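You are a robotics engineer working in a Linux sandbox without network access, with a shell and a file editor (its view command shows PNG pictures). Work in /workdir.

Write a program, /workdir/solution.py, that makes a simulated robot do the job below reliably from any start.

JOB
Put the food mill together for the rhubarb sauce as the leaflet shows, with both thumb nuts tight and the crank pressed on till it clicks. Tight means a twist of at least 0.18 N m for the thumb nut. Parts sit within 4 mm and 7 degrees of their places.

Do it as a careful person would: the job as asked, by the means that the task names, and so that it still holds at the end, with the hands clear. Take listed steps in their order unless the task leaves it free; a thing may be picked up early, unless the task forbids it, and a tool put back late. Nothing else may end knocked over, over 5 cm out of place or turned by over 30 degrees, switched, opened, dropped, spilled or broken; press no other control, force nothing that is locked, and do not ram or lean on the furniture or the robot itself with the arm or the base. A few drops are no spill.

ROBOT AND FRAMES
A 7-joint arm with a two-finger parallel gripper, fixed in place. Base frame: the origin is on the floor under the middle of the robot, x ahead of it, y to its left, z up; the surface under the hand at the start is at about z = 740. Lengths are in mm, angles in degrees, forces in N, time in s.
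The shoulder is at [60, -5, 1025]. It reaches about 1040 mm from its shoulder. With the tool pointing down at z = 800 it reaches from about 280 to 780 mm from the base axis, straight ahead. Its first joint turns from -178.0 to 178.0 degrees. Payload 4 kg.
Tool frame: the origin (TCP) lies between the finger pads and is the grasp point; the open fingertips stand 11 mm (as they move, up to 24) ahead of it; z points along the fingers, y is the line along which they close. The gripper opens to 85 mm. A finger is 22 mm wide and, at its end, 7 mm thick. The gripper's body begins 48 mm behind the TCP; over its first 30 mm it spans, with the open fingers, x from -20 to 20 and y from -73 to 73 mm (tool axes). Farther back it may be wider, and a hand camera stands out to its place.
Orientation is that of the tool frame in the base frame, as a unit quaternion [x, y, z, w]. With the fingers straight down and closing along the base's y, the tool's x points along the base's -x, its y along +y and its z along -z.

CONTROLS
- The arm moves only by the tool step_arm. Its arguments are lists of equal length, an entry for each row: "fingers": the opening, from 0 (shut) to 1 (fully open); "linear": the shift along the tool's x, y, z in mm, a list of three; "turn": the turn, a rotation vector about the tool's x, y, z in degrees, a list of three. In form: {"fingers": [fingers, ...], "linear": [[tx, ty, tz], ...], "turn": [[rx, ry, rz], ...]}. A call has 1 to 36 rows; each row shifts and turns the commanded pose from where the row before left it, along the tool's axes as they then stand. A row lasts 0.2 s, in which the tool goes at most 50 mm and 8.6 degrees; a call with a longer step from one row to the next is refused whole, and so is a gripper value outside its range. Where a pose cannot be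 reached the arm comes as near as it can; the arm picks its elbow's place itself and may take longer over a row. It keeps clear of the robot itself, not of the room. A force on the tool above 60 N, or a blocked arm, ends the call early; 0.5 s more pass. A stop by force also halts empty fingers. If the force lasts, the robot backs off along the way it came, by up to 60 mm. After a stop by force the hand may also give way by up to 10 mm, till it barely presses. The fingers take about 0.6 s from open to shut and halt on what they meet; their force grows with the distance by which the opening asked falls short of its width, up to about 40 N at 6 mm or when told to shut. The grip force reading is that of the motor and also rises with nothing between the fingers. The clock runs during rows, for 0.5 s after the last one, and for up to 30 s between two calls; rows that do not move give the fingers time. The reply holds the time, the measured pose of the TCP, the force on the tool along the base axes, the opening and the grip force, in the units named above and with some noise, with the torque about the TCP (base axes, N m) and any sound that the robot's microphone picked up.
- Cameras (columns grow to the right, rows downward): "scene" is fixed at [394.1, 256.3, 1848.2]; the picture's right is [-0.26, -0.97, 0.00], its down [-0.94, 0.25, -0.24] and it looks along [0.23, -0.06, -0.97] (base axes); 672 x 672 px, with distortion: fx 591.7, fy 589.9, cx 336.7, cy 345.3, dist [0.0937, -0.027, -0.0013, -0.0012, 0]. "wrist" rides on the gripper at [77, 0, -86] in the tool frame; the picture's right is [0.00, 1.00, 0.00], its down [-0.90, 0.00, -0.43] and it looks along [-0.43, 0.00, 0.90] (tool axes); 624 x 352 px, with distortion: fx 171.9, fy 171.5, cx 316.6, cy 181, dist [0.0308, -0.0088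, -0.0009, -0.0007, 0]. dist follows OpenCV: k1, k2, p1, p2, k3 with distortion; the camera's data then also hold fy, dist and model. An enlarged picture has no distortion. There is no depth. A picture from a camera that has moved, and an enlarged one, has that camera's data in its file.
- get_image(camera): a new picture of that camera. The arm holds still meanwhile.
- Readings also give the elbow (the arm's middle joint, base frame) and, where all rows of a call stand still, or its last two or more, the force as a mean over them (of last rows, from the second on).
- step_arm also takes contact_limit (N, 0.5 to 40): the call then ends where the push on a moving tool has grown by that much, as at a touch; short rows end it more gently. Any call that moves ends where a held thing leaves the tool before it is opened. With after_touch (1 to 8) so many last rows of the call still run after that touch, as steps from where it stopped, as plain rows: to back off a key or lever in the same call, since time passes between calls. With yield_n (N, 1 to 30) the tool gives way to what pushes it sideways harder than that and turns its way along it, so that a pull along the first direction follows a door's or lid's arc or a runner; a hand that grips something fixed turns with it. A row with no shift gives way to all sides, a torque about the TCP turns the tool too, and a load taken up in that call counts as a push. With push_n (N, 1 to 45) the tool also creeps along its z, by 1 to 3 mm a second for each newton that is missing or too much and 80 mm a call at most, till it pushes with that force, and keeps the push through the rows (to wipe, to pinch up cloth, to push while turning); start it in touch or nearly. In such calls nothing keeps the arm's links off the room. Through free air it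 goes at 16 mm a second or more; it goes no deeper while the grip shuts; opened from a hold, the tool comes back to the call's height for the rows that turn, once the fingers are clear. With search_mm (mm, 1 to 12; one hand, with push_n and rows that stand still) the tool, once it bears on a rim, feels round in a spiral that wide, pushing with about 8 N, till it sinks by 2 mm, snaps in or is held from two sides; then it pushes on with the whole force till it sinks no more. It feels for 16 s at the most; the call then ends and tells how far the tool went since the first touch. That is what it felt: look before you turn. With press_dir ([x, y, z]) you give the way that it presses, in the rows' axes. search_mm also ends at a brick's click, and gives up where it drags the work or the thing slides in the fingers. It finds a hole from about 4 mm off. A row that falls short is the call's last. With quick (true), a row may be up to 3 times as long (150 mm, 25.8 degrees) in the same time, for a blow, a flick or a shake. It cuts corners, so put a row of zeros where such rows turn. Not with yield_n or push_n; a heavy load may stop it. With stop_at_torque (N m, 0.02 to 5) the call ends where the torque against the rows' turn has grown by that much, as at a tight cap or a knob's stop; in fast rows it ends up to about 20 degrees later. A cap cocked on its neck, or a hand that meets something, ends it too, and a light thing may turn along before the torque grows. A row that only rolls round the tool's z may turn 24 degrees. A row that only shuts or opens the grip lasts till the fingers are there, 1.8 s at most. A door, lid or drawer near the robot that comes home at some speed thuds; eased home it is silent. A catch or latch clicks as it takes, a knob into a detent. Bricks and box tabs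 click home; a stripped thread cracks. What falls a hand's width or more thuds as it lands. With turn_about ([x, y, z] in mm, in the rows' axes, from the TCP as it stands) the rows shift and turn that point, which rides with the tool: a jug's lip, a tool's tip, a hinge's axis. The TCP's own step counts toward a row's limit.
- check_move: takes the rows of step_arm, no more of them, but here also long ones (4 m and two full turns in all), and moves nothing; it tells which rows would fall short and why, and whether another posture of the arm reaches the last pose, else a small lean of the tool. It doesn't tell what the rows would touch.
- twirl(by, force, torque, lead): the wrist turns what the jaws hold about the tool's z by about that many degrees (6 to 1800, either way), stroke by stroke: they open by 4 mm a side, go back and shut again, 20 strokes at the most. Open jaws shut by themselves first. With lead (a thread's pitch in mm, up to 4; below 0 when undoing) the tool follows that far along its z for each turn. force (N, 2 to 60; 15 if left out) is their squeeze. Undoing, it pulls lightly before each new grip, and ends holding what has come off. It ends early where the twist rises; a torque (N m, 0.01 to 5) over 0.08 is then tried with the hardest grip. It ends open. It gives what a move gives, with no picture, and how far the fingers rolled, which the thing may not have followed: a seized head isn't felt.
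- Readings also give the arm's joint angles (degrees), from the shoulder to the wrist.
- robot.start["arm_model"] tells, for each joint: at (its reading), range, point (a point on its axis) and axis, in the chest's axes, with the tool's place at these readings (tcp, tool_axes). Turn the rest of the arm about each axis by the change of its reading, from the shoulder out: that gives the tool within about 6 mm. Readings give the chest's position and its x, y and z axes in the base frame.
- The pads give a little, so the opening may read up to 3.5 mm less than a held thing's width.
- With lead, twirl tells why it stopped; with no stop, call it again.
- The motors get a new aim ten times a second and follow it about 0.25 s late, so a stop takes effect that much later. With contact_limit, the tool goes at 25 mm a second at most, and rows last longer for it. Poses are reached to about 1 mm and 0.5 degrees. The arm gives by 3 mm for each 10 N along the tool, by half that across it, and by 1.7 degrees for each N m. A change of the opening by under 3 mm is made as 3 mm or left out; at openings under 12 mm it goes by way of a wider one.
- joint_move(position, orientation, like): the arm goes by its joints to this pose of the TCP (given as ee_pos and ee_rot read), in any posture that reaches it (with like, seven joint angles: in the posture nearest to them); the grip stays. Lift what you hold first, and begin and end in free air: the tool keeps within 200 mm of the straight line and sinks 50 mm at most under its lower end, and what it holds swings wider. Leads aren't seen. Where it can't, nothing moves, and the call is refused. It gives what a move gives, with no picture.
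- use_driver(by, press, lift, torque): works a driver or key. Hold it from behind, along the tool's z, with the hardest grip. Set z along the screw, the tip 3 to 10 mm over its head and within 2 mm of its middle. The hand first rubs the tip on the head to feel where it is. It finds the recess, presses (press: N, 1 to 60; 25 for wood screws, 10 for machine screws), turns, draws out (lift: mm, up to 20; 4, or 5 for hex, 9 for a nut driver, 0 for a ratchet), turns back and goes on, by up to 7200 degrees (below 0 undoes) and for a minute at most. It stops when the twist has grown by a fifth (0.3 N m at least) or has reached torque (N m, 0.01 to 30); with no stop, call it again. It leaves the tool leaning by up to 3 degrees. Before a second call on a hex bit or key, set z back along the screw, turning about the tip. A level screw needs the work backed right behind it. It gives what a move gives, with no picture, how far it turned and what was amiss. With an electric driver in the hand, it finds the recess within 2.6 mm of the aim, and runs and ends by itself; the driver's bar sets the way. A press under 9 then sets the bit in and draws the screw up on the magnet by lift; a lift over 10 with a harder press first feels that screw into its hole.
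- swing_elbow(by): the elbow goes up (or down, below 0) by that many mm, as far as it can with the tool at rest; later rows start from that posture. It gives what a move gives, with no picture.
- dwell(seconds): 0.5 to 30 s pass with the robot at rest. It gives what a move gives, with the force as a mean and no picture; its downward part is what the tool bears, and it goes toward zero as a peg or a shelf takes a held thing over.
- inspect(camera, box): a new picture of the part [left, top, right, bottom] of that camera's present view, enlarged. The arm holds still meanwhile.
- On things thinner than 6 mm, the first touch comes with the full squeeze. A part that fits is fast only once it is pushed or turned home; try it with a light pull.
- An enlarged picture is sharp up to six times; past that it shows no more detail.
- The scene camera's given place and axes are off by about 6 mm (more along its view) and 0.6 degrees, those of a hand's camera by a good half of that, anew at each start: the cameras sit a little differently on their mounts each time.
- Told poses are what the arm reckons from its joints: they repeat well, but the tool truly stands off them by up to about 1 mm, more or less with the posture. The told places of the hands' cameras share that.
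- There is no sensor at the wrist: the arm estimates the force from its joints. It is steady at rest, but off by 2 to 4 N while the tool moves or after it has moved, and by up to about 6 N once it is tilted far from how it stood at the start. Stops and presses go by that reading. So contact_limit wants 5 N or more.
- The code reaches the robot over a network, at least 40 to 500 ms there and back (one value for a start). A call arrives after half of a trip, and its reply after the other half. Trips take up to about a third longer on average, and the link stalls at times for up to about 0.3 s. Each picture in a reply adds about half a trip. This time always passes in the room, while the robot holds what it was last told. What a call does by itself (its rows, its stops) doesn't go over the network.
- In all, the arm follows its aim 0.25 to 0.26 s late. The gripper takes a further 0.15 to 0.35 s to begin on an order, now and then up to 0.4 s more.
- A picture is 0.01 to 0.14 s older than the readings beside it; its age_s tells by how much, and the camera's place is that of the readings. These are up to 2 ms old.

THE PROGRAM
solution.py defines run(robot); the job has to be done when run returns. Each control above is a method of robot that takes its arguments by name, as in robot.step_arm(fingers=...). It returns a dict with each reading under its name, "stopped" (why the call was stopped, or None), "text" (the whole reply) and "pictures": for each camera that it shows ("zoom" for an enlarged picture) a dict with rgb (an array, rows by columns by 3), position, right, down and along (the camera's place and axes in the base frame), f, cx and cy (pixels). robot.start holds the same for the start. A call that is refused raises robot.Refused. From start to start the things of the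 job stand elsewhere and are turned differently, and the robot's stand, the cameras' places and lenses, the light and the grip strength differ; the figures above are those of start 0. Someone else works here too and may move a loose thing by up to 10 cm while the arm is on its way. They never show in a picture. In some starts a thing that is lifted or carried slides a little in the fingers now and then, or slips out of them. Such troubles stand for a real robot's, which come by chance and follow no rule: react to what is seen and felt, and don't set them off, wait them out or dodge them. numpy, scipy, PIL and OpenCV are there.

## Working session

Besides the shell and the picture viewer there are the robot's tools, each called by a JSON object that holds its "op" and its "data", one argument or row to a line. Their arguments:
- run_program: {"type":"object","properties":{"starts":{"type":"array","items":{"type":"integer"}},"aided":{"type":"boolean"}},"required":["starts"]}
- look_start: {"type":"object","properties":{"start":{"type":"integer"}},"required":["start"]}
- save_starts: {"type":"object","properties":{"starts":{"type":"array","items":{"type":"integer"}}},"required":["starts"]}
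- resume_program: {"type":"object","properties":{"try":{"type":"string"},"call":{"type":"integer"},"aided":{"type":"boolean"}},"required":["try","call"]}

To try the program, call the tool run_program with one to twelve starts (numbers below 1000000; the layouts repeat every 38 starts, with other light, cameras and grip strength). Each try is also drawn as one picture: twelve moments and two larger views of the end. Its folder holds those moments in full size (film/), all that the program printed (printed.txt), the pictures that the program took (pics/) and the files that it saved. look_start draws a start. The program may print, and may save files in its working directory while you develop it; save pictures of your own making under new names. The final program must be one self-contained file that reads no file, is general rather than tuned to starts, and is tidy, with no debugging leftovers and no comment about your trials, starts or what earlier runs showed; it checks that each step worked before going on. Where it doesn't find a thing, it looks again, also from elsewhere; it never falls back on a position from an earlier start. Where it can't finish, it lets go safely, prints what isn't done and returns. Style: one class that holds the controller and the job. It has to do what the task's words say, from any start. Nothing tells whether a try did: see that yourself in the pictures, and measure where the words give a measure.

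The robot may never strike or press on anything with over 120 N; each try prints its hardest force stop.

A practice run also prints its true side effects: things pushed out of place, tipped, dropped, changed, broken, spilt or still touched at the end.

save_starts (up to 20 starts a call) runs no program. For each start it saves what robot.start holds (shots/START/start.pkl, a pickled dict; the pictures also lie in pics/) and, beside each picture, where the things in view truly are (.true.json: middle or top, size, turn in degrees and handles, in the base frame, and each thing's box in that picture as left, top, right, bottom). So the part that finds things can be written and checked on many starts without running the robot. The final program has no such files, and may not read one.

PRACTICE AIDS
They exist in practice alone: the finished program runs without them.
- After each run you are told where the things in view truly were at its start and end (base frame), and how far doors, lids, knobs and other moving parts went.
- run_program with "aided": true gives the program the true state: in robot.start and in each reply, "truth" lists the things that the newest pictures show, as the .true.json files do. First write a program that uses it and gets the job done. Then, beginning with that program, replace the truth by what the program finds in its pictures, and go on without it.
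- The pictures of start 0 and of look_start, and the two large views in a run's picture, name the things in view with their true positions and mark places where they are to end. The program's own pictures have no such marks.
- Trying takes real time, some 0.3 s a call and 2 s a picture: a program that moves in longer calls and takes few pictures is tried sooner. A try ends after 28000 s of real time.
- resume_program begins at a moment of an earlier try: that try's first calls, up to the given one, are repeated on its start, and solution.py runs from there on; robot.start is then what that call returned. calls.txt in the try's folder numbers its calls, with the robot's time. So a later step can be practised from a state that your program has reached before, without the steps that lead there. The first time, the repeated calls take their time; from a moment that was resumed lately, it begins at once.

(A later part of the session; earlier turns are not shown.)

```bash
cd /workdir && wc -l src/*.py && cat src/g_mill.py
```

```text
  147 src/a_head.py
  109 src/b_shape.py
  145 src/c_parts.py
  246 src/d_vision.py
  134 src/e_grips.py
  132 src/f_find.py
  972 src/g_mill.py
 1885 total


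# ---------------------------------------------------------------- the controller and the job

class FoodMill:
    """Finds the parts, plans holds and paths, and assembles the mill.  A step that goes wrong raises
    RuntimeError; it is then begun anew from what the cameras show."""

    def __init__(self, robot):
        self.robot, self.reply = robot, robot.start
        self.aim, self.asked_opening = self.tool, 85.0
        self.lenses = robot.start["pictures"]
        self.wrist_mount = inv(self.tool) @ self.camera_pose(self.lenses["wrist"])
        self.corrections = {"wrist": np.eye(4), "scene": np.eye(4)}
        self.things, self.refuted, self.shunned = [], [], []
        self.held, self.in_hand = None, None
        self.wall, self.clicked = -320.0, False

    # ------------------------------------------------------------ what stands where

    def fitted(self, kind):
        return [t for t in self.things if t.kind is kind and t.fitted]

    def loose(self, kind):
        """The things of this kind that lie about; one that lies on the mill is in the way and comes first."""
        things = [t for t in self.things if t.kind is kind and not t.fitted and t is not self.held]
        return sorted(things, key=on_table)

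    def doubtful(self):
        """The tall loose parts that were only faintly seen."""
        return [t for t in self.loose(LEG) + self.loose(PADDLE) if not t.sure]

    def fixtures(self):
        """Points of the holders, pegs and rests on the boards."""
        clouds = [apply(t.T, t.kind.shape.cloud) for t in self.loose(PARTS_BOARD) + self.loose(PAN_BOARD)]
        points = np.concatenate(clouds + [np.zeros((0, 3))])
        return points[points[:, 2] > BOARD + 2]

    def forget(self, *things):
        self.things = [t for t in self.things if all(t is not other for other in things)]

    def refute(self, thing):
        self.forget(thing)
        self.refuted.append(thing)

    @property
    def mill(self):
        """The part by which the whole mill is best seen."""
        return (self.fitted(BRIDGE) or self.fitted(PAN) or self.fitted(STAND))[0]

    def move_mill(self, D):
        for thing in self.things:
            if thing.fitted:
                thing.T = D @ thing.T

    def places(self, step):
        """The poses that the step's part may take; in a far mill the bridge must point somewhat at the robot."""
        base = self.fitted(step.base)[0].T
        if step.base is not STAND:
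            base = pose(base[:3, 3], rotvec(self.fitted(PAN)[0].T))
        poses, span = [base @ pose(step.at, yaw * Z) for yaw in step.yaws], (base[:3, 3] - SHOULDER) * [1, 1, 0]
        return [T for T in poses if step.kind is not PAN or norm(span) < 665 or abs(T[:3, 0] @ unit(span)) > 0.3]

    # ------------------------------------------------------------ moving

    @property
    def tool(self):
        return pose(self.reply["ee_pos"], Rotation.from_quat(self.reply["ee_rot"]).as_rotvec(degrees=True))

    @property
    def opening(self):
        return float(np.clip(self.reply["width"], 0, 85))

    def note(self, reply, aim):
        """Takes in the reply to a move that was to end at aim; tells why it stopped early, if it did."""
        self.reply = reply
        self.clicked |= any(sound in str(reply.get("heard")) for sound in ("snap", "click"))
        self.aim = self.tool if reply["stopped"] or aim is None else aim
        return reply["stopped"]

    def follow(self, poses, **options):
        """One row for each pose."""
        pivot = pose(options.get("turn_about", (0, 0, 0)))
        for first in range(0, len(poses), 36):
            chunk = poses[first:first + 36]
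            steps = [inv(A @ pivot) @ B @ pivot for A, B in zip([self.aim] + chunk, chunk)]
            stopped = self.note(self.robot.step_arm(
                fingers=[self.asked_opening / 85] * len(steps), linear=[D[:3, 3].round(4).tolist() for D in steps],
                turn=[rotvec(D).round(4).tolist() for D in steps], **options), chunk[-1])
            if stopped:
                return stopped
        return None

    def glide(self, goal, speed=100.0, **options):
        """Goes straight to the goal at speed mm a second."""
        D = inv(self.aim) @ goal
        n = int(max(norm(D[:3, 3]) / (0.2 * speed), norm(rotvec(D)) / 8)) + 1
        return self.follow([between(self.aim, goal, (i + 1) / n) for i in range(n)], **options)

    def set_fingers(self, opening):
        self.asked_opening = float(opening)
        self.follow([self.aim] * 2)

    def obstacles(self, without=None):
        """Points all over the things; a doubtful one is given a wide berth."""
        clouds = [apply(t.T, t.kind.shape.cloud) for t in self.things if t is not without and t is not self.held]
        clouds += [WIDE_BERTH + apply(t.T, t.kind.middle) * [1, 1, 0] for t in self.doubtful()]
        points = np.concatenate(clouds + [np.zeros((1, 3))])
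        return Record(points=np.asfortranarray(points, np.float32), tree=cKDTree(points))

    def load(self):
        """Points of the held part; if it was not seen where it should be, in every way that it may have swung."""
        if not self.held:
            return None
        return np.concatenate([apply(PADS @ spin(swing, Y) @ inv(PADS) @ self.in_hand, self.held.kind.shape.cloud[::3])
                               for swing in ([0] if self.held.sure else range(-90, 91, 30))])

    def clearance(self, T, opening, obstacles, load=None):
        """The least gap, up to 35, between the room and the hand at T with the points load in it."""
        gripper = hand(round(opening))
        corners = np.r_[apply(T, np.r_[gripper.cloud, CAMERA_BOX.cloud]), [wrist_of(T) - 70 * Y]]
        A = inv(T).astype(np.float32)
        x, y, z = points = A[:3, :3] @ obstacles.points.T + A[:3, 3:]
        near = points[:, (np.abs(x - 20) < 115) & (np.abs(y) < 110) & (np.abs(z + 130) < 190)].T
        gap = min(35, *corners.min(0)[1:] - [self.wall, TABLE], box_gap(np.r_[gripper.boxes, CAMERA_BOX.boxes], near))
        if load is not None:
            points = apply(T, load)
            gap = min(gap, points[:, 2].min() - TABLE, *obstacles.tree.query(points, distance_upper_bound=35)[0])
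        return gap

    def raised(self, T, level):
        """T lifted to the level, away from a near wall, and drawn in toward the shoulder as far as that takes."""
        lift = max(level - T[2, 3], 0)
        room = min(T[1, 3] - 30, wrist_of(T)[1]) - self.wall
        T = shifted(T, [0, np.clip(110 - room, 0, max(lift - 24, 0) / 2), lift])
        for _ in range(40):
            span = wrist_of(T) - SHOULDER
            if posture(T) is not None or norm(span[:2]) < 300:
                break
            T = shifted(T, -8 * unit(span * [1, 1, 0]))
        return T

    def route(self, goal):
        """Poses that lead to the goal through free air when the joints go evenly from one to the next."""
        obstacles, load = self.obstacles(), self.load()
        ends = [(T[:3, 3], self.clearance(T, self.opening, obstacles, load)) for T in (self.tool, goal)]

        def free(A, qa, B, qb):
            offset = A[:3, 3] - tool_at(qa)[:3, 3]
            for s in spread(max(np.abs(qb - qa).max() * 3, norm(B[:3, 3] - A[:3, 3])), 14):
                T = shifted(tool_at(qa + s * (qb - qa)), (1 - s) * offset)
                need = min(margin, *[gap - 3 + margin / 200 * norm(T[:3, 3] - at) for at, gap in ends])
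                if self.clearance(T, self.opening, obstacles, load) < need:
                    return False
            return True

        def ladder(T, q):
            rungs = [self.raised(T, level) for level in range(840, 1200, 50) if level > T[2, 3] + 15]
            rungs.append(self.raised(pose([520, 60, 1100], rotvec(T)), 1110))
            return [(T, q)] + [(P, up) for P in rungs if (up := posture(P)) is not None and free(T, q, P, up)]

        start, end = (self.tool, np.array(self.reply["joint angles"])), (goal, posture(goal))
        if end[1] is None:
            raise RuntimeError("the hand cannot reach there")
        for margin in (25 if self.held else 33, 15, 8):
            if free(*start, *end):
                return [goal]
            pairs = itertools.product(ladder(*start), ladder(*end))
            for a, b in sorted(pairs, key=lambda pair: sum((T[2, 3] - TABLE) ** 2 for T, _ in pair)):
                if free(*a, *b):
                    return [T for T, _ in (a, b) if T is not start[0] and T is not goal] + [goal]
        raise RuntimeError("no free way for the hand")

    def swing(self, T, q):
        """Goes by the joints to the pose T in the posture q, in halves where the way bends much or is refused.
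        A part is carried slowly, row by row."""
        now = np.array(self.reply["joint angles"])
        A, half, B = (tool_at(now + s * (q - now)) for s in (0, 0.5, 1))
        if norm((half - (A + B) / 2)[:3, 3]) > 40 or self.held and np.abs(q - now).max() > 90:
            self.swing(half, (now + q) / 2)
            return self.swing(T, q)
        rows = int(max(norm((B - A)[:3, 3]) / 16, np.abs(q - now).sum() / 8))
        if self.held and rows > 1:
            errors = inv(A) @ self.aim, inv(B) @ T
            poses = [tool_at(now + s * (q - now)) @ between(*errors, s) for s in np.linspace(0, 1, rows + 2)[1:]]
            if stopped := self.follow(poses):
                raise RuntimeError(stopped)
        try:
            stopped = self.note(self.robot.joint_move(
                position=T[:3, 3].tolist(), orientation=Rotation.from_matrix(T[:3, :3]).as_quat().tolist(),
                like=q.tolist()), T)
        except self.robot.Refused:
            stopped = self.glide(T, contact_limit=15)
        left = np.abs(q - self.reply["joint angles"]).max()
        if stopped or norm(T[:3, 3] - self.tool[:3, 3]) > 10 or left > max(40, 0.8 * np.abs(q - now).max()):
            raise RuntimeError(stopped or "the arm did not get there")

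    def travel(self, goal):
        for T in self.route(goal):
            self.swing(T, posture(T))
        self.note(self.robot.dwell(seconds=0.5), self.aim)

    def rise(self):
        """Takes the hand straight up till it and its load are in free air."""
        obstacles, load = self.obstacles(), self.load()
        poses = []
        for lift in range(8, 130, 8):
            poses.append(self.raised(self.aim, self.aim[2, 3] + lift) if lift > 16 else shifted(self.aim, lift * Z))
            if lift > 30 and self.clearance(poses[-1], self.opening, obstacles, load) > 16:
                break
        if stopped := self.follow(poses):
            raise RuntimeError(stopped)

    def park(self):
        """Takes the arm out of the scene camera's way: to the left, unless that camera looks from there."""
        high = self.raised(self.tool, 1000)
        if self.tool[2, 3] < 980 and posture(high) is not None:
            self.travel(high)
        x, y = self.eye("scene")[:2, 3]
        side, radius = (-45, 220) if x < 80 and y > 300 else (90, 340)
        self.travel(pose(SHOULDER + radius * heading(side) + 35 * Z, side * Z) @ spin(180, X))

    # ------------------------------------------------------------ looking

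    @staticmethod
    def camera_pose(picture):
        return frame(picture["position"], picture["down"], picture["along"])

    def eye(self, camera, tool=None):
        told = (self.camera_pose(self.lenses[camera]) if camera == "scene"
                else (self.tool if tool is None else tool) @ self.wrist_mount)
        return told @ self.corrections[camera]

    def enlarge(self, camera, low, high):
        picture = self.robot.inspect(camera=camera, box=[int(v) for v in (*low, *high)])["pictures"]["zoom"]
        return Record(rgb=picture["rgb"], T=self.camera_pose(picture) @ self.corrections[camera], f=picture["f"],
                      centre=np.array([picture["cx"], picture["cy"]]), camera=camera, fields={},
                      doubt=0.25 if camera == "wrist" else 1.5, others=[(hand(round(self.opening)), self.tool)])

    def zoom(self, camera, points, margin):
        """An enlarged view of the points with a margin round them."""
        lens = self.lenses[camera]
        local = apply(inv(self.eye(camera)), np.reshape(points, (-1, 3)))
        flat = np.clip(local / np.maximum(local[:, 2:], 20), -2, 2) * [1, 1, 0] + Z
        matrix = np.array([[lens["f"], 0, lens["cx"]], [0, lens.get("fy", lens["f"]), lens["cy"]], Z])
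        pixels = cv2.projectPoints(flat, 0 * Z, 0 * Z, matrix, np.array(lens.get("dist", [0] * 5), float))[0][:, 0]
        pad, size = margin * lens["f"] / max(local[:, 2].mean(), 20), lens["rgb"].shape[1::-1]
        low, high = np.clip(pixels.min(0) - pad, 0, size), np.clip(pixels.max(0) + pad, 0, size)
        if (high - low).min() < 8:
            raise RuntimeError(f"the {camera} camera cannot see there")
        return self.enlarge(camera, low, high)

    def tiles(self, camera):
        """Enlarged views that together cover what the camera sees of the work area."""
        lens = self.lenses[camera]
        size = np.array(lens["rgb"].shape[1::-1])
        whole = Record(T=self.eye(camera), f=lens["f"], centre=np.array([lens["cx"], lens["cy"]]))
        for cell in itertools.product(range(4), repeat=2):
            low, high = (np.clip(np.add(cell, k) * size / 4 + 4 * k - 2, 0, size) for k in (0, 1))
            ground = on_level(whole, list(itertools.product(*zip(low, high))), BOARD)
            if (ground.max(0) > WORK_AREA[0] - 1).all() and (ground.min(0) < WORK_AREA[1] + 1).all():
                yield self.enlarge(camera, low, high)

    def find(self, kind, count, tiles, plan):
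        """The likeliest things of this kind in the pictures, leaving out those that a close look has refuted."""
        found = [thing for thing in candidates(kind, tiles, plan, count, self.loose(PAN_BOARD))
                 if all(t.kind is not kind or mismatch(kind, t.T, thing.T)[0] > 15 for t in self.refuted)]
        return sorted(found, key=lambda thing: -thing.merit)[:count]

    def find_setting(self, tiles, plan):
        """Finds the leaflet, the two boards, the wall beside them, and the stand."""
        for leaflet in self.find(LEAFLET, 1, tiles, plan):
            self.forget(*self.loose(LEAFLET))
            self.things.append(leaflet)
            strike_out(plan, apply(leaflet.T, LEAFLET.shape.cloud), 14)
        pairs = [(a, b) for a, b in itertools.permutations(self.find(PARTS_BOARD, 3, tiles, plan), 2)
                 if (b.T - a.T)[1, 3] > 400]
        if pairs:
            boards = max(pairs, key=lambda pair: sum(t.merit for t in pair))
            self.forget(*self.loose(PARTS_BOARD), *self.loose(PAN_BOARD))
            for thing, kind in zip(boards, (PARTS_BOARD, PAN_BOARD)):
                thing.kind, thing.T = kind, fit(kind, levelled(thing.T, TABLE), thing.views,
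< truncated lines 292-673 >
...RD)], (-1, 3))
        room = clutter.query(spots[:, :2])[0]
        cost = (np.abs(np.linalg.norm((spots - SHOULDER)[:, :2], axis=1) - 540) / 4 - np.minimum(room, 110)
                + np.linalg.norm(spots - part.T[:3, 3], axis=1) / 6)
        chosen = []
        for i in np.argsort(cost):
            if room[i] > part.kind.radius + 15 and all(norm(spots[i] - other) > 90 for other in chosen):
                chosen.append(spots[i])
        return chosen[:3]

    def rests(self, part):
        """Lists of poses in which the part can be left on a board: upright, on its side with its top to the robot,
        or tilted as it is."""
        kind, spots = part.kind, self.free_spots(part)
        if not spots:
            raise RuntimeError(f"no room to set the {kind.name} down")
        upright = [(spot, spin(yaw)) for spot in spots for yaw in range(0, 360, 20)]
        lying = [[(spot, spin(bearing(spot - SHOULDER) + yaw) @ side)
                  for spot in spots for yaw in (-15, -45, 15, -75) for side in sides] for sides in side_turns(kind)]
        as_it_is = [(spot, turn @ pose(turn=rotvec(part.T))) for spot, turn in upright if tilt_of(part.T) > 20]
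        return [[resting(kind, *pair) for pair in pairs] for pairs in (upright, *lying, as_it_is) if pairs]

    def set_down(self):
        """Leaves the held part on a board; by feel alone if it cannot be seen how it sits in the fingers."""
        part = self.held
        for goals in self.rests(part):
            index = self.best_goal(goals, part.grip.G, part.grip.width, 40, self.obstacles())[1]
            if index is not None:
                hovers = [shifted(goals[index], height * Z) @ G for G in (inv(self.in_hand), part.grip.G)
                          for height in (min(25 + part.kind.radius, 70), 40)]
                self.travel(min(hovers, key=lambda T: posture(T) is None))
                for height, speed in ((5, 25), (-0.6, 6)) if self.see_hold() else ((0, 10),):
                    if self.glide(shifted(goals[index], height * Z) @ inv(self.in_hand), speed, contact_limit=7):
                        break
                return self.let_go()
        raise RuntimeError(f"no way to set the {part.kind.name} down")

    def pick(self, step):
        """Gets the step's part into a hold that suits its place.  Where there is no such hold, or where
        a nut lies askew or cannot be had by its flats, the part is first set down anew."""
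        kind = step.kind
        for handling in range(5):
            part = self.locate(kind)
            grip = self.plan_hold(part, fitting_grips(kind), self.places(step), step.clear + 20, twists_of(kind))
            if not grip or kind is NUT and tilt_of(part.T) > ASKEW and handling < 2:
                rests = self.rests(part)[:1] if grip else self.rests(part)
                grips = (self.plan_hold(part, righting_grips(kind), goals, 40) for goals in rests)
                if righting := next(filter(None, grips), None):
                    self.take(part, righting)
                    self.set_down()
                    continue
            if not grip:
                break
            self.take(part, grip)
            if kind is not NUT or self.opening < ACROSS_FLATS or handling > 1:
                return
            self.set_down()
        raise RuntimeError(f"no way to take hold of the {kind.name}")

    # ------------------------------------------------------------ the job

    def feel_in(self, seat, entry):
        """Lowers the hand to the seat, trying a little aside where the held part meets a rim;
        tells whether the part went in."""
        def gap():
            return (self.tool - seat)[2, 3]

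        enough = np.clip(entry / 2, 2.5, 5)
        self.glide(shifted(seat, -2 * Z), 6, contact_limit=7)
        for aside in [0 * X] + [r * heading(a) for r in (1.2, 2.4) for a in (0, 180, 60, 240, 120, 300)]:
            if not enough < gap() < entry + 5 or not self.holding():
                break
            self.follow([shifted(seat, (gap() + 1.5) * Z), shifted(seat, (gap() + 2) * Z + aside)])
            self.glide(shifted(seat, aside - 2 * Z), 6, contact_limit=8)
        return gap() <= enough and self.holding()

    def catch_stud(self, seat):
        """Lowers the held nut in small circles, so that it finds the stud before its push can tip the pan;
        tells whether it has the stud's tip in its hole."""
        middle, heights, pushes = self.aim, [np.inf] * 2, []
        while (self.tool - middle)[2, 3] < 2:
            heights.append((self.tool - seat)[2, 3])
            pushes.append(self.reply["contact_force"][2])
            if heights[-1] < -3.5 or heights[-1] < min(0.5, heights[-2] - 0.3) and self.stud_astray():
                return False
            if (heights[-3] - heights[-1] < 0.45 or heights[-1] < -2) and pushes[-1] - min(pushes) > 3.5:
                break
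            self.follow([shifted(middle, heading(a) - 0.7 * a / 360 * Z) for a in range(40, 361, 40)])
            middle = shifted(middle, -0.7 * Z)
        self.follow([middle] * 2)
        return not self.stud_astray()

    def insert(self, step):
        """Brings the held part over its place and lowers it in; a nut goes as far as the tip of its stud."""
        kind, grip, hover = step.kind, self.held.grip, step.clear + 18
        index = self.best_goal(self.places(step), grip.G, grip.width, hover, self.obstacles(), twists_of(kind))[1]
        if index is None:
            self.set_down()
            raise RuntimeError(f"this hold on the {kind.name} no longer suits its place")

        def over(height):
            return self.places(step)[index] @ pose(height * Z) @ inv(self.in_hand)

        self.travel(over(hover))
        if not self.check_mill():
            self.locate_mill()
            self.travel(over(hover))
        if not self.see_hold():
            self.set_down()
            raise RuntimeError(f"the {kind.name} slid in the fingers on its way")
        self.glide(over(hover - 6), 25)
        self.clicked = False
        blocked = self.glide(over(step.entry + 4), 20, contact_limit=8)
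        if blocked or not (self.catch_stud(over(0)) if kind is NUT else self.feel_in(over(0), step.entry)):
            self.shunned.append(over(0))
            raise RuntimeError(f"the {kind.name} did not go in")
        self.held.T, self.held.fitted = self.places(step)[index], True

    def twist(self, axis, angle):
        """Turns the hand clockwise about the upright through the point axis, following the thread;
        gives the angle that it came to."""
        start, turns = self.aim, np.linspace(0, angle, int(abs(angle) / 8.4) + 2)[1:]
        self.follow([pose(axis - THREAD_PITCH * a / 360 * Z, -a * Z) @ pose(-axis) @ start for a in turns],
                    turn_about=apply(inv(start), axis).round(3).tolist())
        return -rotvec(self.aim @ inv(start))[2]

    def start_thread(self, nut):
        """Gives the held nut its first twist, and leaves it on the stud."""
        axis = (self.aim @ self.in_hand)[:3, 3]
        nut.turned = self.twist(axis, max(twists_of(NUT)))
        self.release()
        self.twist(axis, -nut.turned)
        self.rise()

    def stroke(self, nut, start, angle):
        """One turn of a nut and back.  Gives the twist that it took: the fall in torque as the fingers open."""
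        def torque():
            lever = np.cross(axis - self.reply["ee_pos"], self.reply["contact_force"]) / 1000
            return self.reply["ft_torque"][2] - lever[2]

        axis = nut.T[:3, 3]
        if norm((self.tool - start)[:2, 3]) > 0.9 or not np.allclose(self.aim, start, atol=0.01):
            self.swing(start, posture(start))
        self.set_fingers(21 if angle > SHORT_STROKE else 0)
        if self.opening < 22.6 and self.reply["gripper_force"] < 5 or self.opening < 18:
            raise RuntimeError("the thumb nut is not between the fingers")
        angle = self.twist(axis, angle)
        nut.turned += angle
        loaded = torque()
        self.set_fingers(37)
        taken = loaded - torque()
        self.twist(axis, -angle)
        return taken

    def plan_strokes(self, nut):
        """The pose from which the hand turns the nut, and how far it can turn from there."""
        obstacles, goals = self.obstacles(nut), [nut.T @ spin(yaw) for yaw in range(0, 360, 15)]
        for sweep in (120, 90, 60):
            plans = [(*self.best_goal(goals, g.G, 25, 30, obstacles, range(0, sweep + 1, 30)), g)
                     for g in stem_grips(10 * Z, 25, (5, 2), 40, [0])]
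            _, index, grip = min(plans, key=lambda plan: plan[0] + plan[2].cost)
            if index is not None:
                return goals[index] @ grip.G, sweep
        raise RuntimeError("no way to turn the thumb nut")

    def tighten(self, nut, level):
        """Runs the nut down to the level in long strokes, then goes on in short ones till it takes the full twist;
        their length varies, as the twist shows only where the pads bear on the nut's corners.  The reading is
        coarse, so two more strokes follow, and further ones if they leave the legs leaning."""
        nut.T = pose([*nut.T[:2, 3], level])
        start, sweep = self.plan_strokes(nut)
        self.set_fingers(37)
        self.travel(shifted(start, 30 * Z))
        self.reach_for(NUT, start)
        taken, hard = 0, 0
        for count in range(THREAD_TURNS * 360 // sweep + 30):
            left = THREAD_TURNS * 360 - nut.turned
            angle = np.clip(0 if taken > SEATED else left, SHORT_STROKE - 10 * count % 27, sweep)
            taken = self.stroke(nut, start, angle)
            hard += taken > SEATED and left < sweep
            if taken > TIGHT - 0.01 * np.clip(hard - 3, 0, 6) and angle <= SHORT_STROKE:
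                break
        else:
            raise RuntimeError("the thumb nut does not come tight")
        for extra in range(5):
            self.stroke(nut, start, SHORT_STROKE - 5)
            if extra and self.check_mill():
                break
        self.rise()

    def press(self, crank):
        """Presses on the middle of the crank's hub with the shut fingers, harder and harder, till it clicks."""
        obstacles, grips = self.obstacles(), stem_grips(18 * Z, 0, [0], 20, range(0, 360, 30))
        poses = [crank.T @ g.G @ pose(9 * np.sign(g.pitch) * X) for g in grips]
        costs = [self.ease(shifted(T, 4 * Z), 0, 26 * Z, obstacles) for T in poses]
        if min(costs) == np.inf:
            raise RuntimeError("no way to press on the crank")
        T = poses[np.argmin(costs)]
        self.set_fingers(0)
        self.travel(shifted(T, 30 * Z))
        self.glide(shifted(T, 3 * Z), 25, contact_limit=8)
        while not self.clicked and self.reply["contact_force"][2] < 48 and self.tool[2, 3] > T[2, 3] - 12:
            if self.glide(shifted(self.aim, (T - self.tool)[:3, 3] * [0.7, 0.7, 0] - 2 * Z), 15):
                break
        self.rise()
        if not self.clicked:
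            raise RuntimeError("the crank did not click")

    def confirm(self, part):
        """Looks whether the part sits in its place; before it counts as amiss, the mill is measured anew."""
        kind, sunk = part.kind, THREAD_PITCH * min(part.turned / 360, THREAD_TURNS)
        for anew in (False, True):
            if anew:
                self.locate_mill()
            place = min(self.places(part.step), key=lambda T: norm(rotvec(inv(T) @ part.T)))
            part.T = place = shifted(place, -sunk * Z)
            self.look_at(part, anew=anew)
            if (T := self.measure(part)) is None and (T := self.measure(part, search=True)) is None:
                part.fitted = False
                continue
            distance, angle = mismatch(kind, T, place)
            if kind is NUT:
                distance = norm((T - place)[:2, 3]) - 2
            part.fitted = distance < 3.8 and angle < (6.5 if kind.radius > 20 else 20)
            part.T = place if part.fitted and kind is BRIDGE else T
            if part.fitted:
                return
        if T is None:
            self.forget(part)
        raise RuntimeError(f"the {kind.name} does not sit in its place")

    def screw_down(self, nut):
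        level = self.places(nut.step)[0][2, 3] - THREAD_PITCH * THREAD_TURNS - 0.5
        self.tighten(nut, level)
        self.confirm(nut)
        if nut.T[2, 3] > level + 2:
            nut.turned = 360 * (THREAD_TURNS - (nut.T[2, 3] - level - 1) / THREAD_PITCH)
            raise RuntimeError("the thumb nut is not down on the bridge")

    def do_step(self, step):
        kind = step.kind
        if self.held and self.held.tries > (kind is not NUT):
            self.set_down()
        if not self.held and not self.loose(PARTS_BOARD):
            self.survey()
        self.locate_mill()
        part = next((t for t in self.fitted(kind) if t.step is step), None)
        if not part:
            if not self.held:
                self.pick(step)
            part = self.held
            part.step, part.tries, part.turned = step, part.tries + 1, 0
            self.insert(step)
            if kind is NUT:
                self.start_thread(part)
            else:
                self.let_go()
        if kind is CRANK and self.clicked:
            return
        self.confirm(part)
        if kind is NUT:
            self.screw_down(part)
        if kind is CRANK:
            self.press(part)

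    def recover(self):
        """Frees the hand after something went wrong, and looks where things are if a part was lost."""
        if self.held and self.held.fitted:
            self.release()
        lost = self.held and not self.holding()
        if lost:
            self.forget(self.held)
            self.held = None
        if not self.held and self.asked_opening < self.opening - 1:
            self.set_fingers(min(self.opening + 12, 85))
        self.rise()
        if lost:
            self.survey()

    def persist(self, action, *arguments):
        """Tries the action a few times; tells whether it came off."""
        for attempt in range(9):
            try:
                if attempt:
                    self.recover()
                action(*arguments)
                return True
            except (RuntimeError, self.robot.Refused) as trouble:
                print(f"Setback: {trouble}")
        return False

    def withdraw(self):
        if self.held:
            self.set_down()
        self.park()

    def assemble(self):
        to_do = list(STEPS)
        if all(self.persist(action) for action in (self.calibrate_cameras, self.survey, self.locate_mill)):
            while to_do and self.persist(self.do_step, to_do[0]):
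                to_do.pop(0)
        if to_do:
            self.persist(self.recover)
        self.persist(self.withdraw)
        print("Not done: " + ", ".join(s.kind.name for s in to_do) if to_do else "The food mill is put together.")


def run(robot):
    FoodMill(robot).assemble()
```

```bash
cd /workdir && sed -n 290,680p src/g_mill.py
```

```text
            old = self.fitted(STAND)[0].T
            new = pose([*seen.T[:2, 3], old[2, 3]], rotvec(old)) @ spin(wrap(rotvec(inv(old) @ seen.T)[2], 120))
            if seen.sure and max(mismatch(STAND, new, old)) > 4:
                self.move_mill(new @ inv(old))

    def survey(self, camera="scene", only=None):
        """Looks over the table for all the things that are not yet in the mill, or for one kind only."""
        if camera == "scene":
            self.park()
        tiles = list(self.tiles(camera))
        plan = plan_view(tiles)
        if only is None:
            self.find_setting(tiles, plan)
        ground = on_level(plan, np.argwhere(plan.open[::5, ::5])[:, ::-1] * 5, BOARD)
        covered = hidden(hand(round(self.opening)), *(apply(inv(self.tool), p) for p in (ground, plan.T[:3, 3])))
        for parts_board in self.loose(PARTS_BOARD):
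            covered |= (np.abs(ground - parts_board.T[:3, 3] - TABLE_MIDDLE) > TABLE_REACH).any(1)
        strike_out(plan, ground[covered], 4)
        for thing in self.things:
            if thing.fitted or thing.kind is LEAFLET or only and thing.kind is not only and thing.kind.radius < 150:
                strike_out(plan, apply(thing.T, thing.kind.shape.cloud), 14 if thing.kind is LEAFLET else 5)
        for kind, count in INVENTORY:
            old = self.loose(kind)
            count += len(old) - sum(t.kind is kind for t in self.things)
            if kind is NUT:
                strike_out(plan, self.fixtures(), 3)
            if count and (only or kind) is kind:
                found = self.find(kind, count, tiles, plan)
                found += [t for t in old if all(mismatch(kind, t.T, new.T)[0] > 35 for new in found)]
                self.forget(*old)
                for thing in found[:count]:
                    self.things.append(thing)
                    strike_out(plan, apply(thing.T, kind.shape.cloud), 4)

    def sightings(self, kind):
        """The likeliest loose part of this kind, again and again: as it is known, as the scene camera shows it,
        then as the hand's camera shows it from all over the table."""
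        yield from self.loose(kind)[:1]
        for _ in range(2):
            self.survey()
            if not self.loose(kind):
                break
            yield self.loose(kind)[0]
        for x, y in ((430, -100), (600, -100), (600, 330), (430, 420)):
            self.travel(pose([x, y, 1060], -12 * Y) @ spin(180, X))
            self.survey("wrist", kind)
            yield from self.loose(kind)[:1]
        self.refuted = []
        raise RuntimeError(f"the {kind.name} is nowhere to be seen")

    def screens(self, part, eye, tool):
        """The things that may stand between the eye and the part, with their poses."""
        middle, out = apply(part.T, part.kind.middle), []
        for thing in self.things:
            T = tool @ self.in_hand if thing is self.held else thing.T
            aside = norm(np.cross(apply(T, thing.kind.middle) - middle, unit(eye - middle)))
            if thing is not part and thing.kind.radius < 150 and aside < thing.kind.radius + part.kind.radius:
                out.append((thing.kind.shape, T))
        return out

    def view_of(self, part, camera="wrist", margin=12):
        least = (45 if camera == "scene" else 30) - part.kind.radius
        view = self.zoom(camera, apply(part.T, part.kind.shape.cloud[::5]), max(margin, least))
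        view.others += self.screens(part, view.T[:3, 3], self.tool)
        return view

    def outlook(self, part):
        """A pose of the hand that shows much of the part, from another side than its views so far."""
        kind, obstacles, load = part.kind, self.obstacles(), self.load()
        middle = apply(part.T, kind.middle)
        base = pose(middle, bearing(middle - SHOULDER) * Z)
        ahead, options = 85 + 0.9 * kind.radius + (2 * self.held.kind.radius if self.held else 0), []
        for lean, roll, aside in itertools.product((0, 15, 30, 45), range(-135, 136, 45), (-0.4, 0, 0.4)):
            back = pose([-95 if self.held else -45, aside * ahead, -ahead])
            T = base @ spin(-lean, Y) @ spin(roll) @ spin(180, X) @ back
            q = posture(T)
            if q is not None:
                sight = self.eye("wrist", T)[:3, 3] - middle
                apart = min([angle_between(sight, v.T[:3, 3] - middle) for v in part.views], default=35)
                options.append((0.5 * lean + np.abs(q - self.reply["joint angles"]).max() / 8 + 3 * max(32 - apart, 0)
                                + abs(angle_between(sight, Z) - 20), T))
        best = (np.inf, None)
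        for cost, T in sorted(options, key=lambda option: option[0]):
            if cost < best[0] and self.clearance(T, self.opening, obstacles, load) > 20:
                eye = self.eye("wrist", T)[:3, 3]
                seen = len(contours(kind.shape, part.T, eye, self.screens(part, eye, T))[0])
                cost += 100 * (1 - seen / len(contours(kind.shape, part.T, eye)[0]))
                best = min(best, (cost, T), key=lambda option: option[0])
        if best[1] is None:
            raise RuntimeError(f"no place from which to look at the {kind.name}")
        return best[1]

    def look_at(self, *parts, anew=False):
        """Takes two views of each of the parts, which stand close together, with the hand's camera;
        with anew, from other sides than the last time."""
        for part in parts:
            part.views = part.views if anew else []
        for _ in range(2):
            self.travel(self.outlook(parts[0]))
            for part in parts:
                part.views.append(self.view_of(part))
        for part in parts:
            part.views = part.views[-2:]

    def measure(self, part, search=False, level=False):
        """The part's pose in its views, or None if it is not there.  With search, every way in which it
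        may lie is tried; with level, it is known to stand upright at its old height."""
        kind, middle = part.kind, apply(part.T, part.kind.middle)
        slack = (10, 10, 1 if kind is STAND else 0.02, 0.02, 0.02, 10) if level else (10,) * 6

        def best_of(guesses):
            return best_fit(fit(kind, levelled(T, part.T[2, 3]) if level else T, part.views, slack, reaches)
                            for T in guesses for reaches in ((6, 5, 4, 3, 2, 1.2, 0.8), (2, 1.5, 1, 0.8)))

        T, share = best_of([part.T])
        stages = (rest_turns, 0.75 if kind.radius > 20 else 1), (all_turns, 0 if part.fitted else kind.proof)
        for turns, enough in stages:
            if search and share < enough:
                T, share = best_of([T] + [guess for view in part.views
                                          for guess, _ in recognise(kind, view, middle, turns(kind), 14)])
        upright = with_axis(T @ pose(kind.middle), Z) @ pose(-kind.middle)
        if tilt_of(T) < (7 if kind.radius < 20 else 1.5):
            T = upright
        elif kind is NUT and tilt_of(T) < 25:
            upright, support = fit(kind, upright, part.views, (10, 10, 10, 0.02, 0.02, 10))
            T = upright if support > share - 0.05 else T
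        return T if share > kind.proof and apply(T, kind.shape.cloud)[:, 2].min() > TABLE - 6 else None

    def verify(self, part):
        """Measures a loose part from close by; tells whether it is there, and forgets it if it is not."""
        self.look_at(part)
        T = self.measure(part, search=True)
        if T is None:
            self.refute(part)
            return False
        self.forget(part)
        part.T, part.sure = T, True
        self.things.append(part)
        return True

    def locate(self, kind):
        """A loose part of this kind, measured from close by, as are the doubtful things round it."""
        part = next(filter(self.verify, self.sightings(kind)))
        for other in self.doubtful():
            if norm((other.T - part.T)[:2, 3]) < kind.radius + 130:
                self.verify(other)
        return part

    def locate_mill(self):
        """Measures where the mill stands, and the paddle in it, which has some play."""
        for _ in range(3):
            if self.fitted(STAND):
                mill = self.mill
                self.look_at(mill, *self.fitted(PADDLE))
                T = self.measure(mill, search=True, level=True)
                if T is not None:
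                    turn = wrap(rotvec(inv(mill.T) @ T)[2], mill.kind.period)
                    self.move_mill(with_axis(pose(T[:3, 3], rotvec(mill.T)), Z) @ spin(turn) @ inv(mill.T))
                    for paddle in self.fitted(PADDLE):
                        if (T := self.measure(paddle, level=True)) is not None:
                            paddle.T = T
                    return
            self.survey()
        raise RuntimeError("the mill is not to be seen on its stand")

    def calibrate_cameras(self):
        """Works out how the cameras sit on their mounts, with the sieve's holes as the target."""
        self.survey()
        disc = next(self.sightings(DISC))
        view, obstacles = self.view_of(disc, "scene"), self.obstacles()
        views = [(view, sight_disc(view, apply(disc.T, DISC.middle), 10)[0])]
        for roll, lean, at in ((135, 0, (20, 0, 200)), (70, 30, (40, 0, 130)), (45, 0, (20, 30, 100)),
                               (-45, 0, (20, 0, 90)), (-70, 30, (40, 0, 130)), (-135, 0, (20, -50, 160))):
            middle = apply(disc.T, DISC.middle)
            poses = [pose(middle, bearing(middle - SHOULDER) * Z) @ spin(-lean - more, Y) @ spin(roll) @ spin(180, X)
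                     @ pose(-back * Z - at) for back in (0, 40) for more in (0, -10, 10, 20, 30)]
            poses = [T for T in poses if posture(T) is not None and self.clearance(T, self.opening, obstacles) > 30]
            if poses:
                self.travel(poses[0])
                leeway = 70 if len(views) == 1 else 25
                view = self.view_of(disc, margin=leeway)
                T, share = sight_disc(view, middle, leeway)
                if len(views) == 1:
                    if share < 0.6:
                        self.refute(disc)
                        raise RuntimeError("the sieve disc is not where it seems to be")
                    offset = (T - disc.T)[:3, 3] * [1, 1, 0]
                    for thing in self.things:
                        thing.T = shifted(thing.T, offset)
                    obstacles = self.obstacles()
                views.append((view, T))
        corrections = calibrate(views, disc.T)
        if corrections is None:
            raise RuntimeError("the views of the sieve disc do not agree")
        self.park()
        self.corrections, self.things = corrections, []

    def check_mill(self):
        """Looks from where the hand is whether the mill still stands where it stood, and follows the bridge,
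        which creeps a little on the legs after a nut was tightened."""
        mill, view = self.mill, self.view_of(self.mill)
        view.doubt = 0.01
        T, share = best_fit(fit(mill.kind, mill.T, [view], (5, 5, 1, 0.001, 0.001, 3), reaches)
                            for reaches in ((5, 3, 2, 1.2, 0.8), (1.5, 1, 0.8)))
        T = levelled(T, mill.T[2, 3])
        unmoved = share > 0.4 and max(mismatch(mill.kind, T, mill.T)) < 2.5
        if unmoved and share > 0.55 and mill.kind is BRIDGE:
            self.move_mill(T @ inv(mill.T))
        return unmoved

    def stud_astray(self):
        """Whether the pan has given way on its legs, as it does when the held nut comes down beside its stud."""
        pan, nut = self.fitted(PAN)[0], self.tool @ self.in_hand
        view = self.view_of(pan)
        view.doubt = 0.01
        T, share = best_fit(fit(PAN, shifted(pan.T, aside), [view], (5, 5, 1, 0.001, 0.001, 3), (5, 3, 2, 1.2, 0.8))
                            for aside in [0 * X, *8 * heading(np.arange(0, 360, 60))])
        return share < 0.4 or all(norm(stud[:2] - nut[:2, 3]) > 3.5 for stud in apply(T, STUDS))

    def holding(self):
        return self.opening > max(self.held.grip.width - 7, 1.0)

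    def see_hold(self):
        """Makes sure that the part is in the fingers, and measures how it sits there; tells whether it could.
        Of a nut that has slid, one view does not show which way it went."""
        part, kind = self.held, self.held.kind
        if not self.holding():
            raise RuntimeError(f"the {kind.name} is not in the fingers")
        part.T = self.tool @ self.in_hand
        view, pads, small = self.view_of(part), self.tool @ PADS, kind.radius < 20
        view.doubt, reaches = 0.01, (3, 2, 1.2, 0.8, 0.5)
        if kind is BOWL or kind is PAN:
            slack = (0.1, 1, 2, 4, 6, 3)
        else:
            slack = (0.03, 0.05, 2, 0.2, 0.3 if small else 6, 1)
        starts = [shifted(pads @ spin(swing, Y) @ inv(pads) @ part.T, -slide * Z)
                  for slide in range(0, 9 if small else 17, 4) for swing in ([0] if small else [0, -8, 8])]
        fits = [fit(kind, T, [view], slack, reaches, part.T, pads) for T in starts]
        T, share = favouring_first(fits, 0.02)
        if kind is PAN:
            fits = [fit(kind, T @ spin(yaw), [view], (1, *slack[1:]), reaches, axes=pads) for yaw in (-7, -3.5, 3.5, 7)]
            T, share = favouring_first([(T, share), *fits], 0.11)
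        part.sure = share > 0.45 and (kind is not NUT or abs((inv(self.tool) @ T @ part.grip.G)[2, 3]) < 2.5)
        if part.sure:
            part.T, self.in_hand = T, inv(self.tool) @ T
        return part.sure

    # ------------------------------------------------------------ taking and setting down

    def ease(self, T, opening, retreat, obstacles, gap=0.8, roll=0):
        """The cost of working with the hand at T, rolling on by roll and leaving by retreat; inf where it cannot.
        A hand that is to roll needs a well bent wrist."""
        poses = [shifted(T, s * retreat) for s in (0, 0.25, 0.5, 1)]
        postures = [posture(P) for P in poses]
        if any(q is None for q in postures) or np.ptp(postures, axis=0).max() > 40 or postures[0][6] - roll < -165:
            return np.inf
        room = np.inf
        for P in poses:
            if (room := min(room, self.clearance(P, opening, obstacles))) < gap:
                return np.inf
        stretch = max(norm(wrist_of(P) - SHOULDER) for P in poses)
        failures = sum(norm((T - P)[:3, 3]) < 20 and norm(rotvec(inv(P) @ T)) < 28 for P in self.shunned)
        return (lean_cost(T) + max(stretch - 705, 0) + 4 * max(3 - room, 0) + max(abs(postures[0][6]) - 110, 0) / 5
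                + max((45 if roll else 30) - postures[0][5], 0) + 60 * failures)

    def best_goal(self, goals, G, width, rise, obstacles, twists=(0,)):
        """The (cost, index) of the goal at which a part in the hold G is most easily set down and twisted;
        the further from the first goal, the dearer."""
        best = (np.inf, None)
        for i, goal in enumerate(goals):
            detour = norm((goal - goals[0])[:3, 3]) // 100 * 10
            cost = detour + lean_cost(goal @ G)
            for twist in twists:
                if cost < best[0] - 1:
                    cost = max(cost, detour + self.ease(goal @ spin(-twist) @ G, width + 12, rise * Z, obstacles,
                                                        roll=1.3 * max(twists) - 1.25 * twist))
            if cost < best[0] - 1:
                best = (cost, i)
        return best

    def plan_hold(self, part, grips, goals, rise, twists=(0,)):
        """The easiest grip that takes the part from where it lies to one of the goals, or None."""
        kind, obstacles, placings = part.kind, self.obstacles(part), {}
        options = [(g.cost + lean_cost(T @ g.G) + lean_cost(goals[0] @ g.G), T, g)
                   for T in like_poses(kind, part.T) for g in grips]
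        best, ground = (np.inf, None, None), min(apply(part.T, kind.shape.cloud)[:, 2].min(), BOARD + 1)
        for least, T, g in sorted(options, key=lambda option: option[0]):
            T, gripper = T @ g.G, hand(round(g.width + 6))
            if least >= best[0] - 1:
                break
            if (tilt_of(T) < 95 or apply(T, gripper.cloud)[:, 2].min() < ground - 1
                    or box_gap(gripper.boxes, apply(inv(g.G), kind.shape.cloud)) < 1.2):
                continue
            cost = g.cost + self.ease(T, g.width + 13, -45 * T[:3, 2], obstacles, 1.2)
            if cost < best[0]:
                G = g.G if kind.period else spin(-bearing(g.G[:3, 1])) @ g.G
                key = tuple(G.round(1).ravel())
                if key not in placings:
                    placings[key] = self.best_goal(goals, G, g.width, rise, obstacles, twists)[0]
                if cost + placings[key] < best[0]:
                    best = (cost + placings[key], T @ inv(G), Record(**vars(g) | {"G": G}))
        if best[2]:
            part.T = best[1]
        return best[2]

    def reach_for(self, kind, T):
        """Brings the open fingers round a part; a pose at which they meet something is shunned from then on."""
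        if self.glide(T, 25, contact_limit=9):
            self.shunned.append(T)
            self.glide(self.aim @ pose(-12 * Z), 25)
            raise RuntimeError(f"the hand met something on its way to the {kind.name}")

    def close_on(self, part, grip):
        """Shuts the fingers on the part; gives its pose in them.  A nut that is caught by its corners would roll,
        so it is taken again where, by the openings felt so far, its flats must be."""
        yaws, felt, obstacles = [0], {}, self.obstacles(part)
        if part.kind is NUT and tilt_of(part.T) <= ASKEW:
            yaws += [yaw for yaw in sorted(range(-33, 34, 2), key=abs)
                     if self.ease(part.T @ spin(yaw) @ grip.G, grip.width + 13, 30 * Z, obstacles) < np.inf]
        for _ in yaws[:5]:
            if felt:
                self.set_fingers(grip.width + 13)
            yaw = min(yaws, key=lambda flats: sum((nut_width(a - flats) - width) ** 2 for a, width in felt.items()))
            yaws.remove(yaw)
            self.reach_for(part.kind, part.T @ spin(yaw) @ grip.G)
            in_hand = inv(self.tool) @ part.T @ spin(yaw)
            self.set_fingers(0)
            felt[yaw] = self.opening
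            if self.opening < ACROSS_FLATS:
                break
        return shifted(in_hand, -(in_hand @ grip.G)[1, 3] * Y)

    def take(self, part, grip):
        """Grips and lifts the part, after a last look at it."""
        kind = part.kind
        self.set_fingers(grip.width + 13)
        self.travel(part.T @ grip.G @ pose(-45 * Z))
        view = self.view_of(part)
        view.doubt = 0.01
        T, share = fit(kind, part.T, [view], (1, 1, 0.03, 0.01, 0.01, 0.01), (2, 1.2, 0.8))
        if share < kind.proof - 0.1:
            raise RuntimeError(f"the {kind.name} is no longer where it was")
        part.T, part.grip, part.tries = T, grip, 0
        self.in_hand, self.held = self.close_on(part, grip), part
        low, lay_safe = self.aim, on_table(part)
        self.rise()
        if not self.see_hold():
            if lay_safe:
                self.glide(low, 10, contact_limit=7)
                self.let_go()
            else:
                self.set_down()
            raise RuntimeError(f"the {kind.name} slid in the fingers as it was lifted")

    def release(self):
        part = self.held
        if not part.fitted:
            part.T = self.tool @ self.in_hand
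        self.set_fingers(part.grip.width + 12)
        self.held = None

    def let_go(self):
        kind = self.held.kind
        self.release()
        if kind is BOWL or kind is PAN:
            self.glide(self.aim @ pose(-45 * Z), 60)
        else:
            self.rise()

    def free_spots(self, part):
        """Points on the boards that are well away from edges and other things, and near the part if may be."""
        points = self.obstacles(part).points
        clutter = cKDTree(points[points[:, 2] > BOARD + 2, :2])
        grid = [[x, y, 8] for x in range(-100, 101, 25) for y in range(-80, 81, 20)]
        spots = np.reshape([apply(t.T, grid) for t in self.loose(PARTS_BOARD) + self.loose(PAN_BOARD)], (-1, 3))
        room = clutter.query(spots[:, :2])[0]
        cost = (np.abs(np.linalg.norm((spots - SHOULDER)[:, :2], axis=1) - 540) / 4 - np.minimum(room, 110)
                + np.linalg.norm(spots - part.T[:3, 3], axis=1) / 6)
        chosen = []
        for i in np.argsort(cost):
            if room[i] > part.kind.radius + 15 and all(norm(spots[i] - other) > 90 for other in chosen):
                chosen.append(spots[i])
        return chosen[:3]

    def rests(self, part):
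        """Lists of poses in which the part can be left on a board: upright, on its side with its top to the robot,
        or tilted as it is."""
        kind, spots = part.kind, self.free_spots(part)
        if not spots:
            raise RuntimeError(f"no room to set the {kind.name} down")
        upright = [(spot, spin(yaw)) for spot in spots for yaw in range(0, 360, 20)]
```

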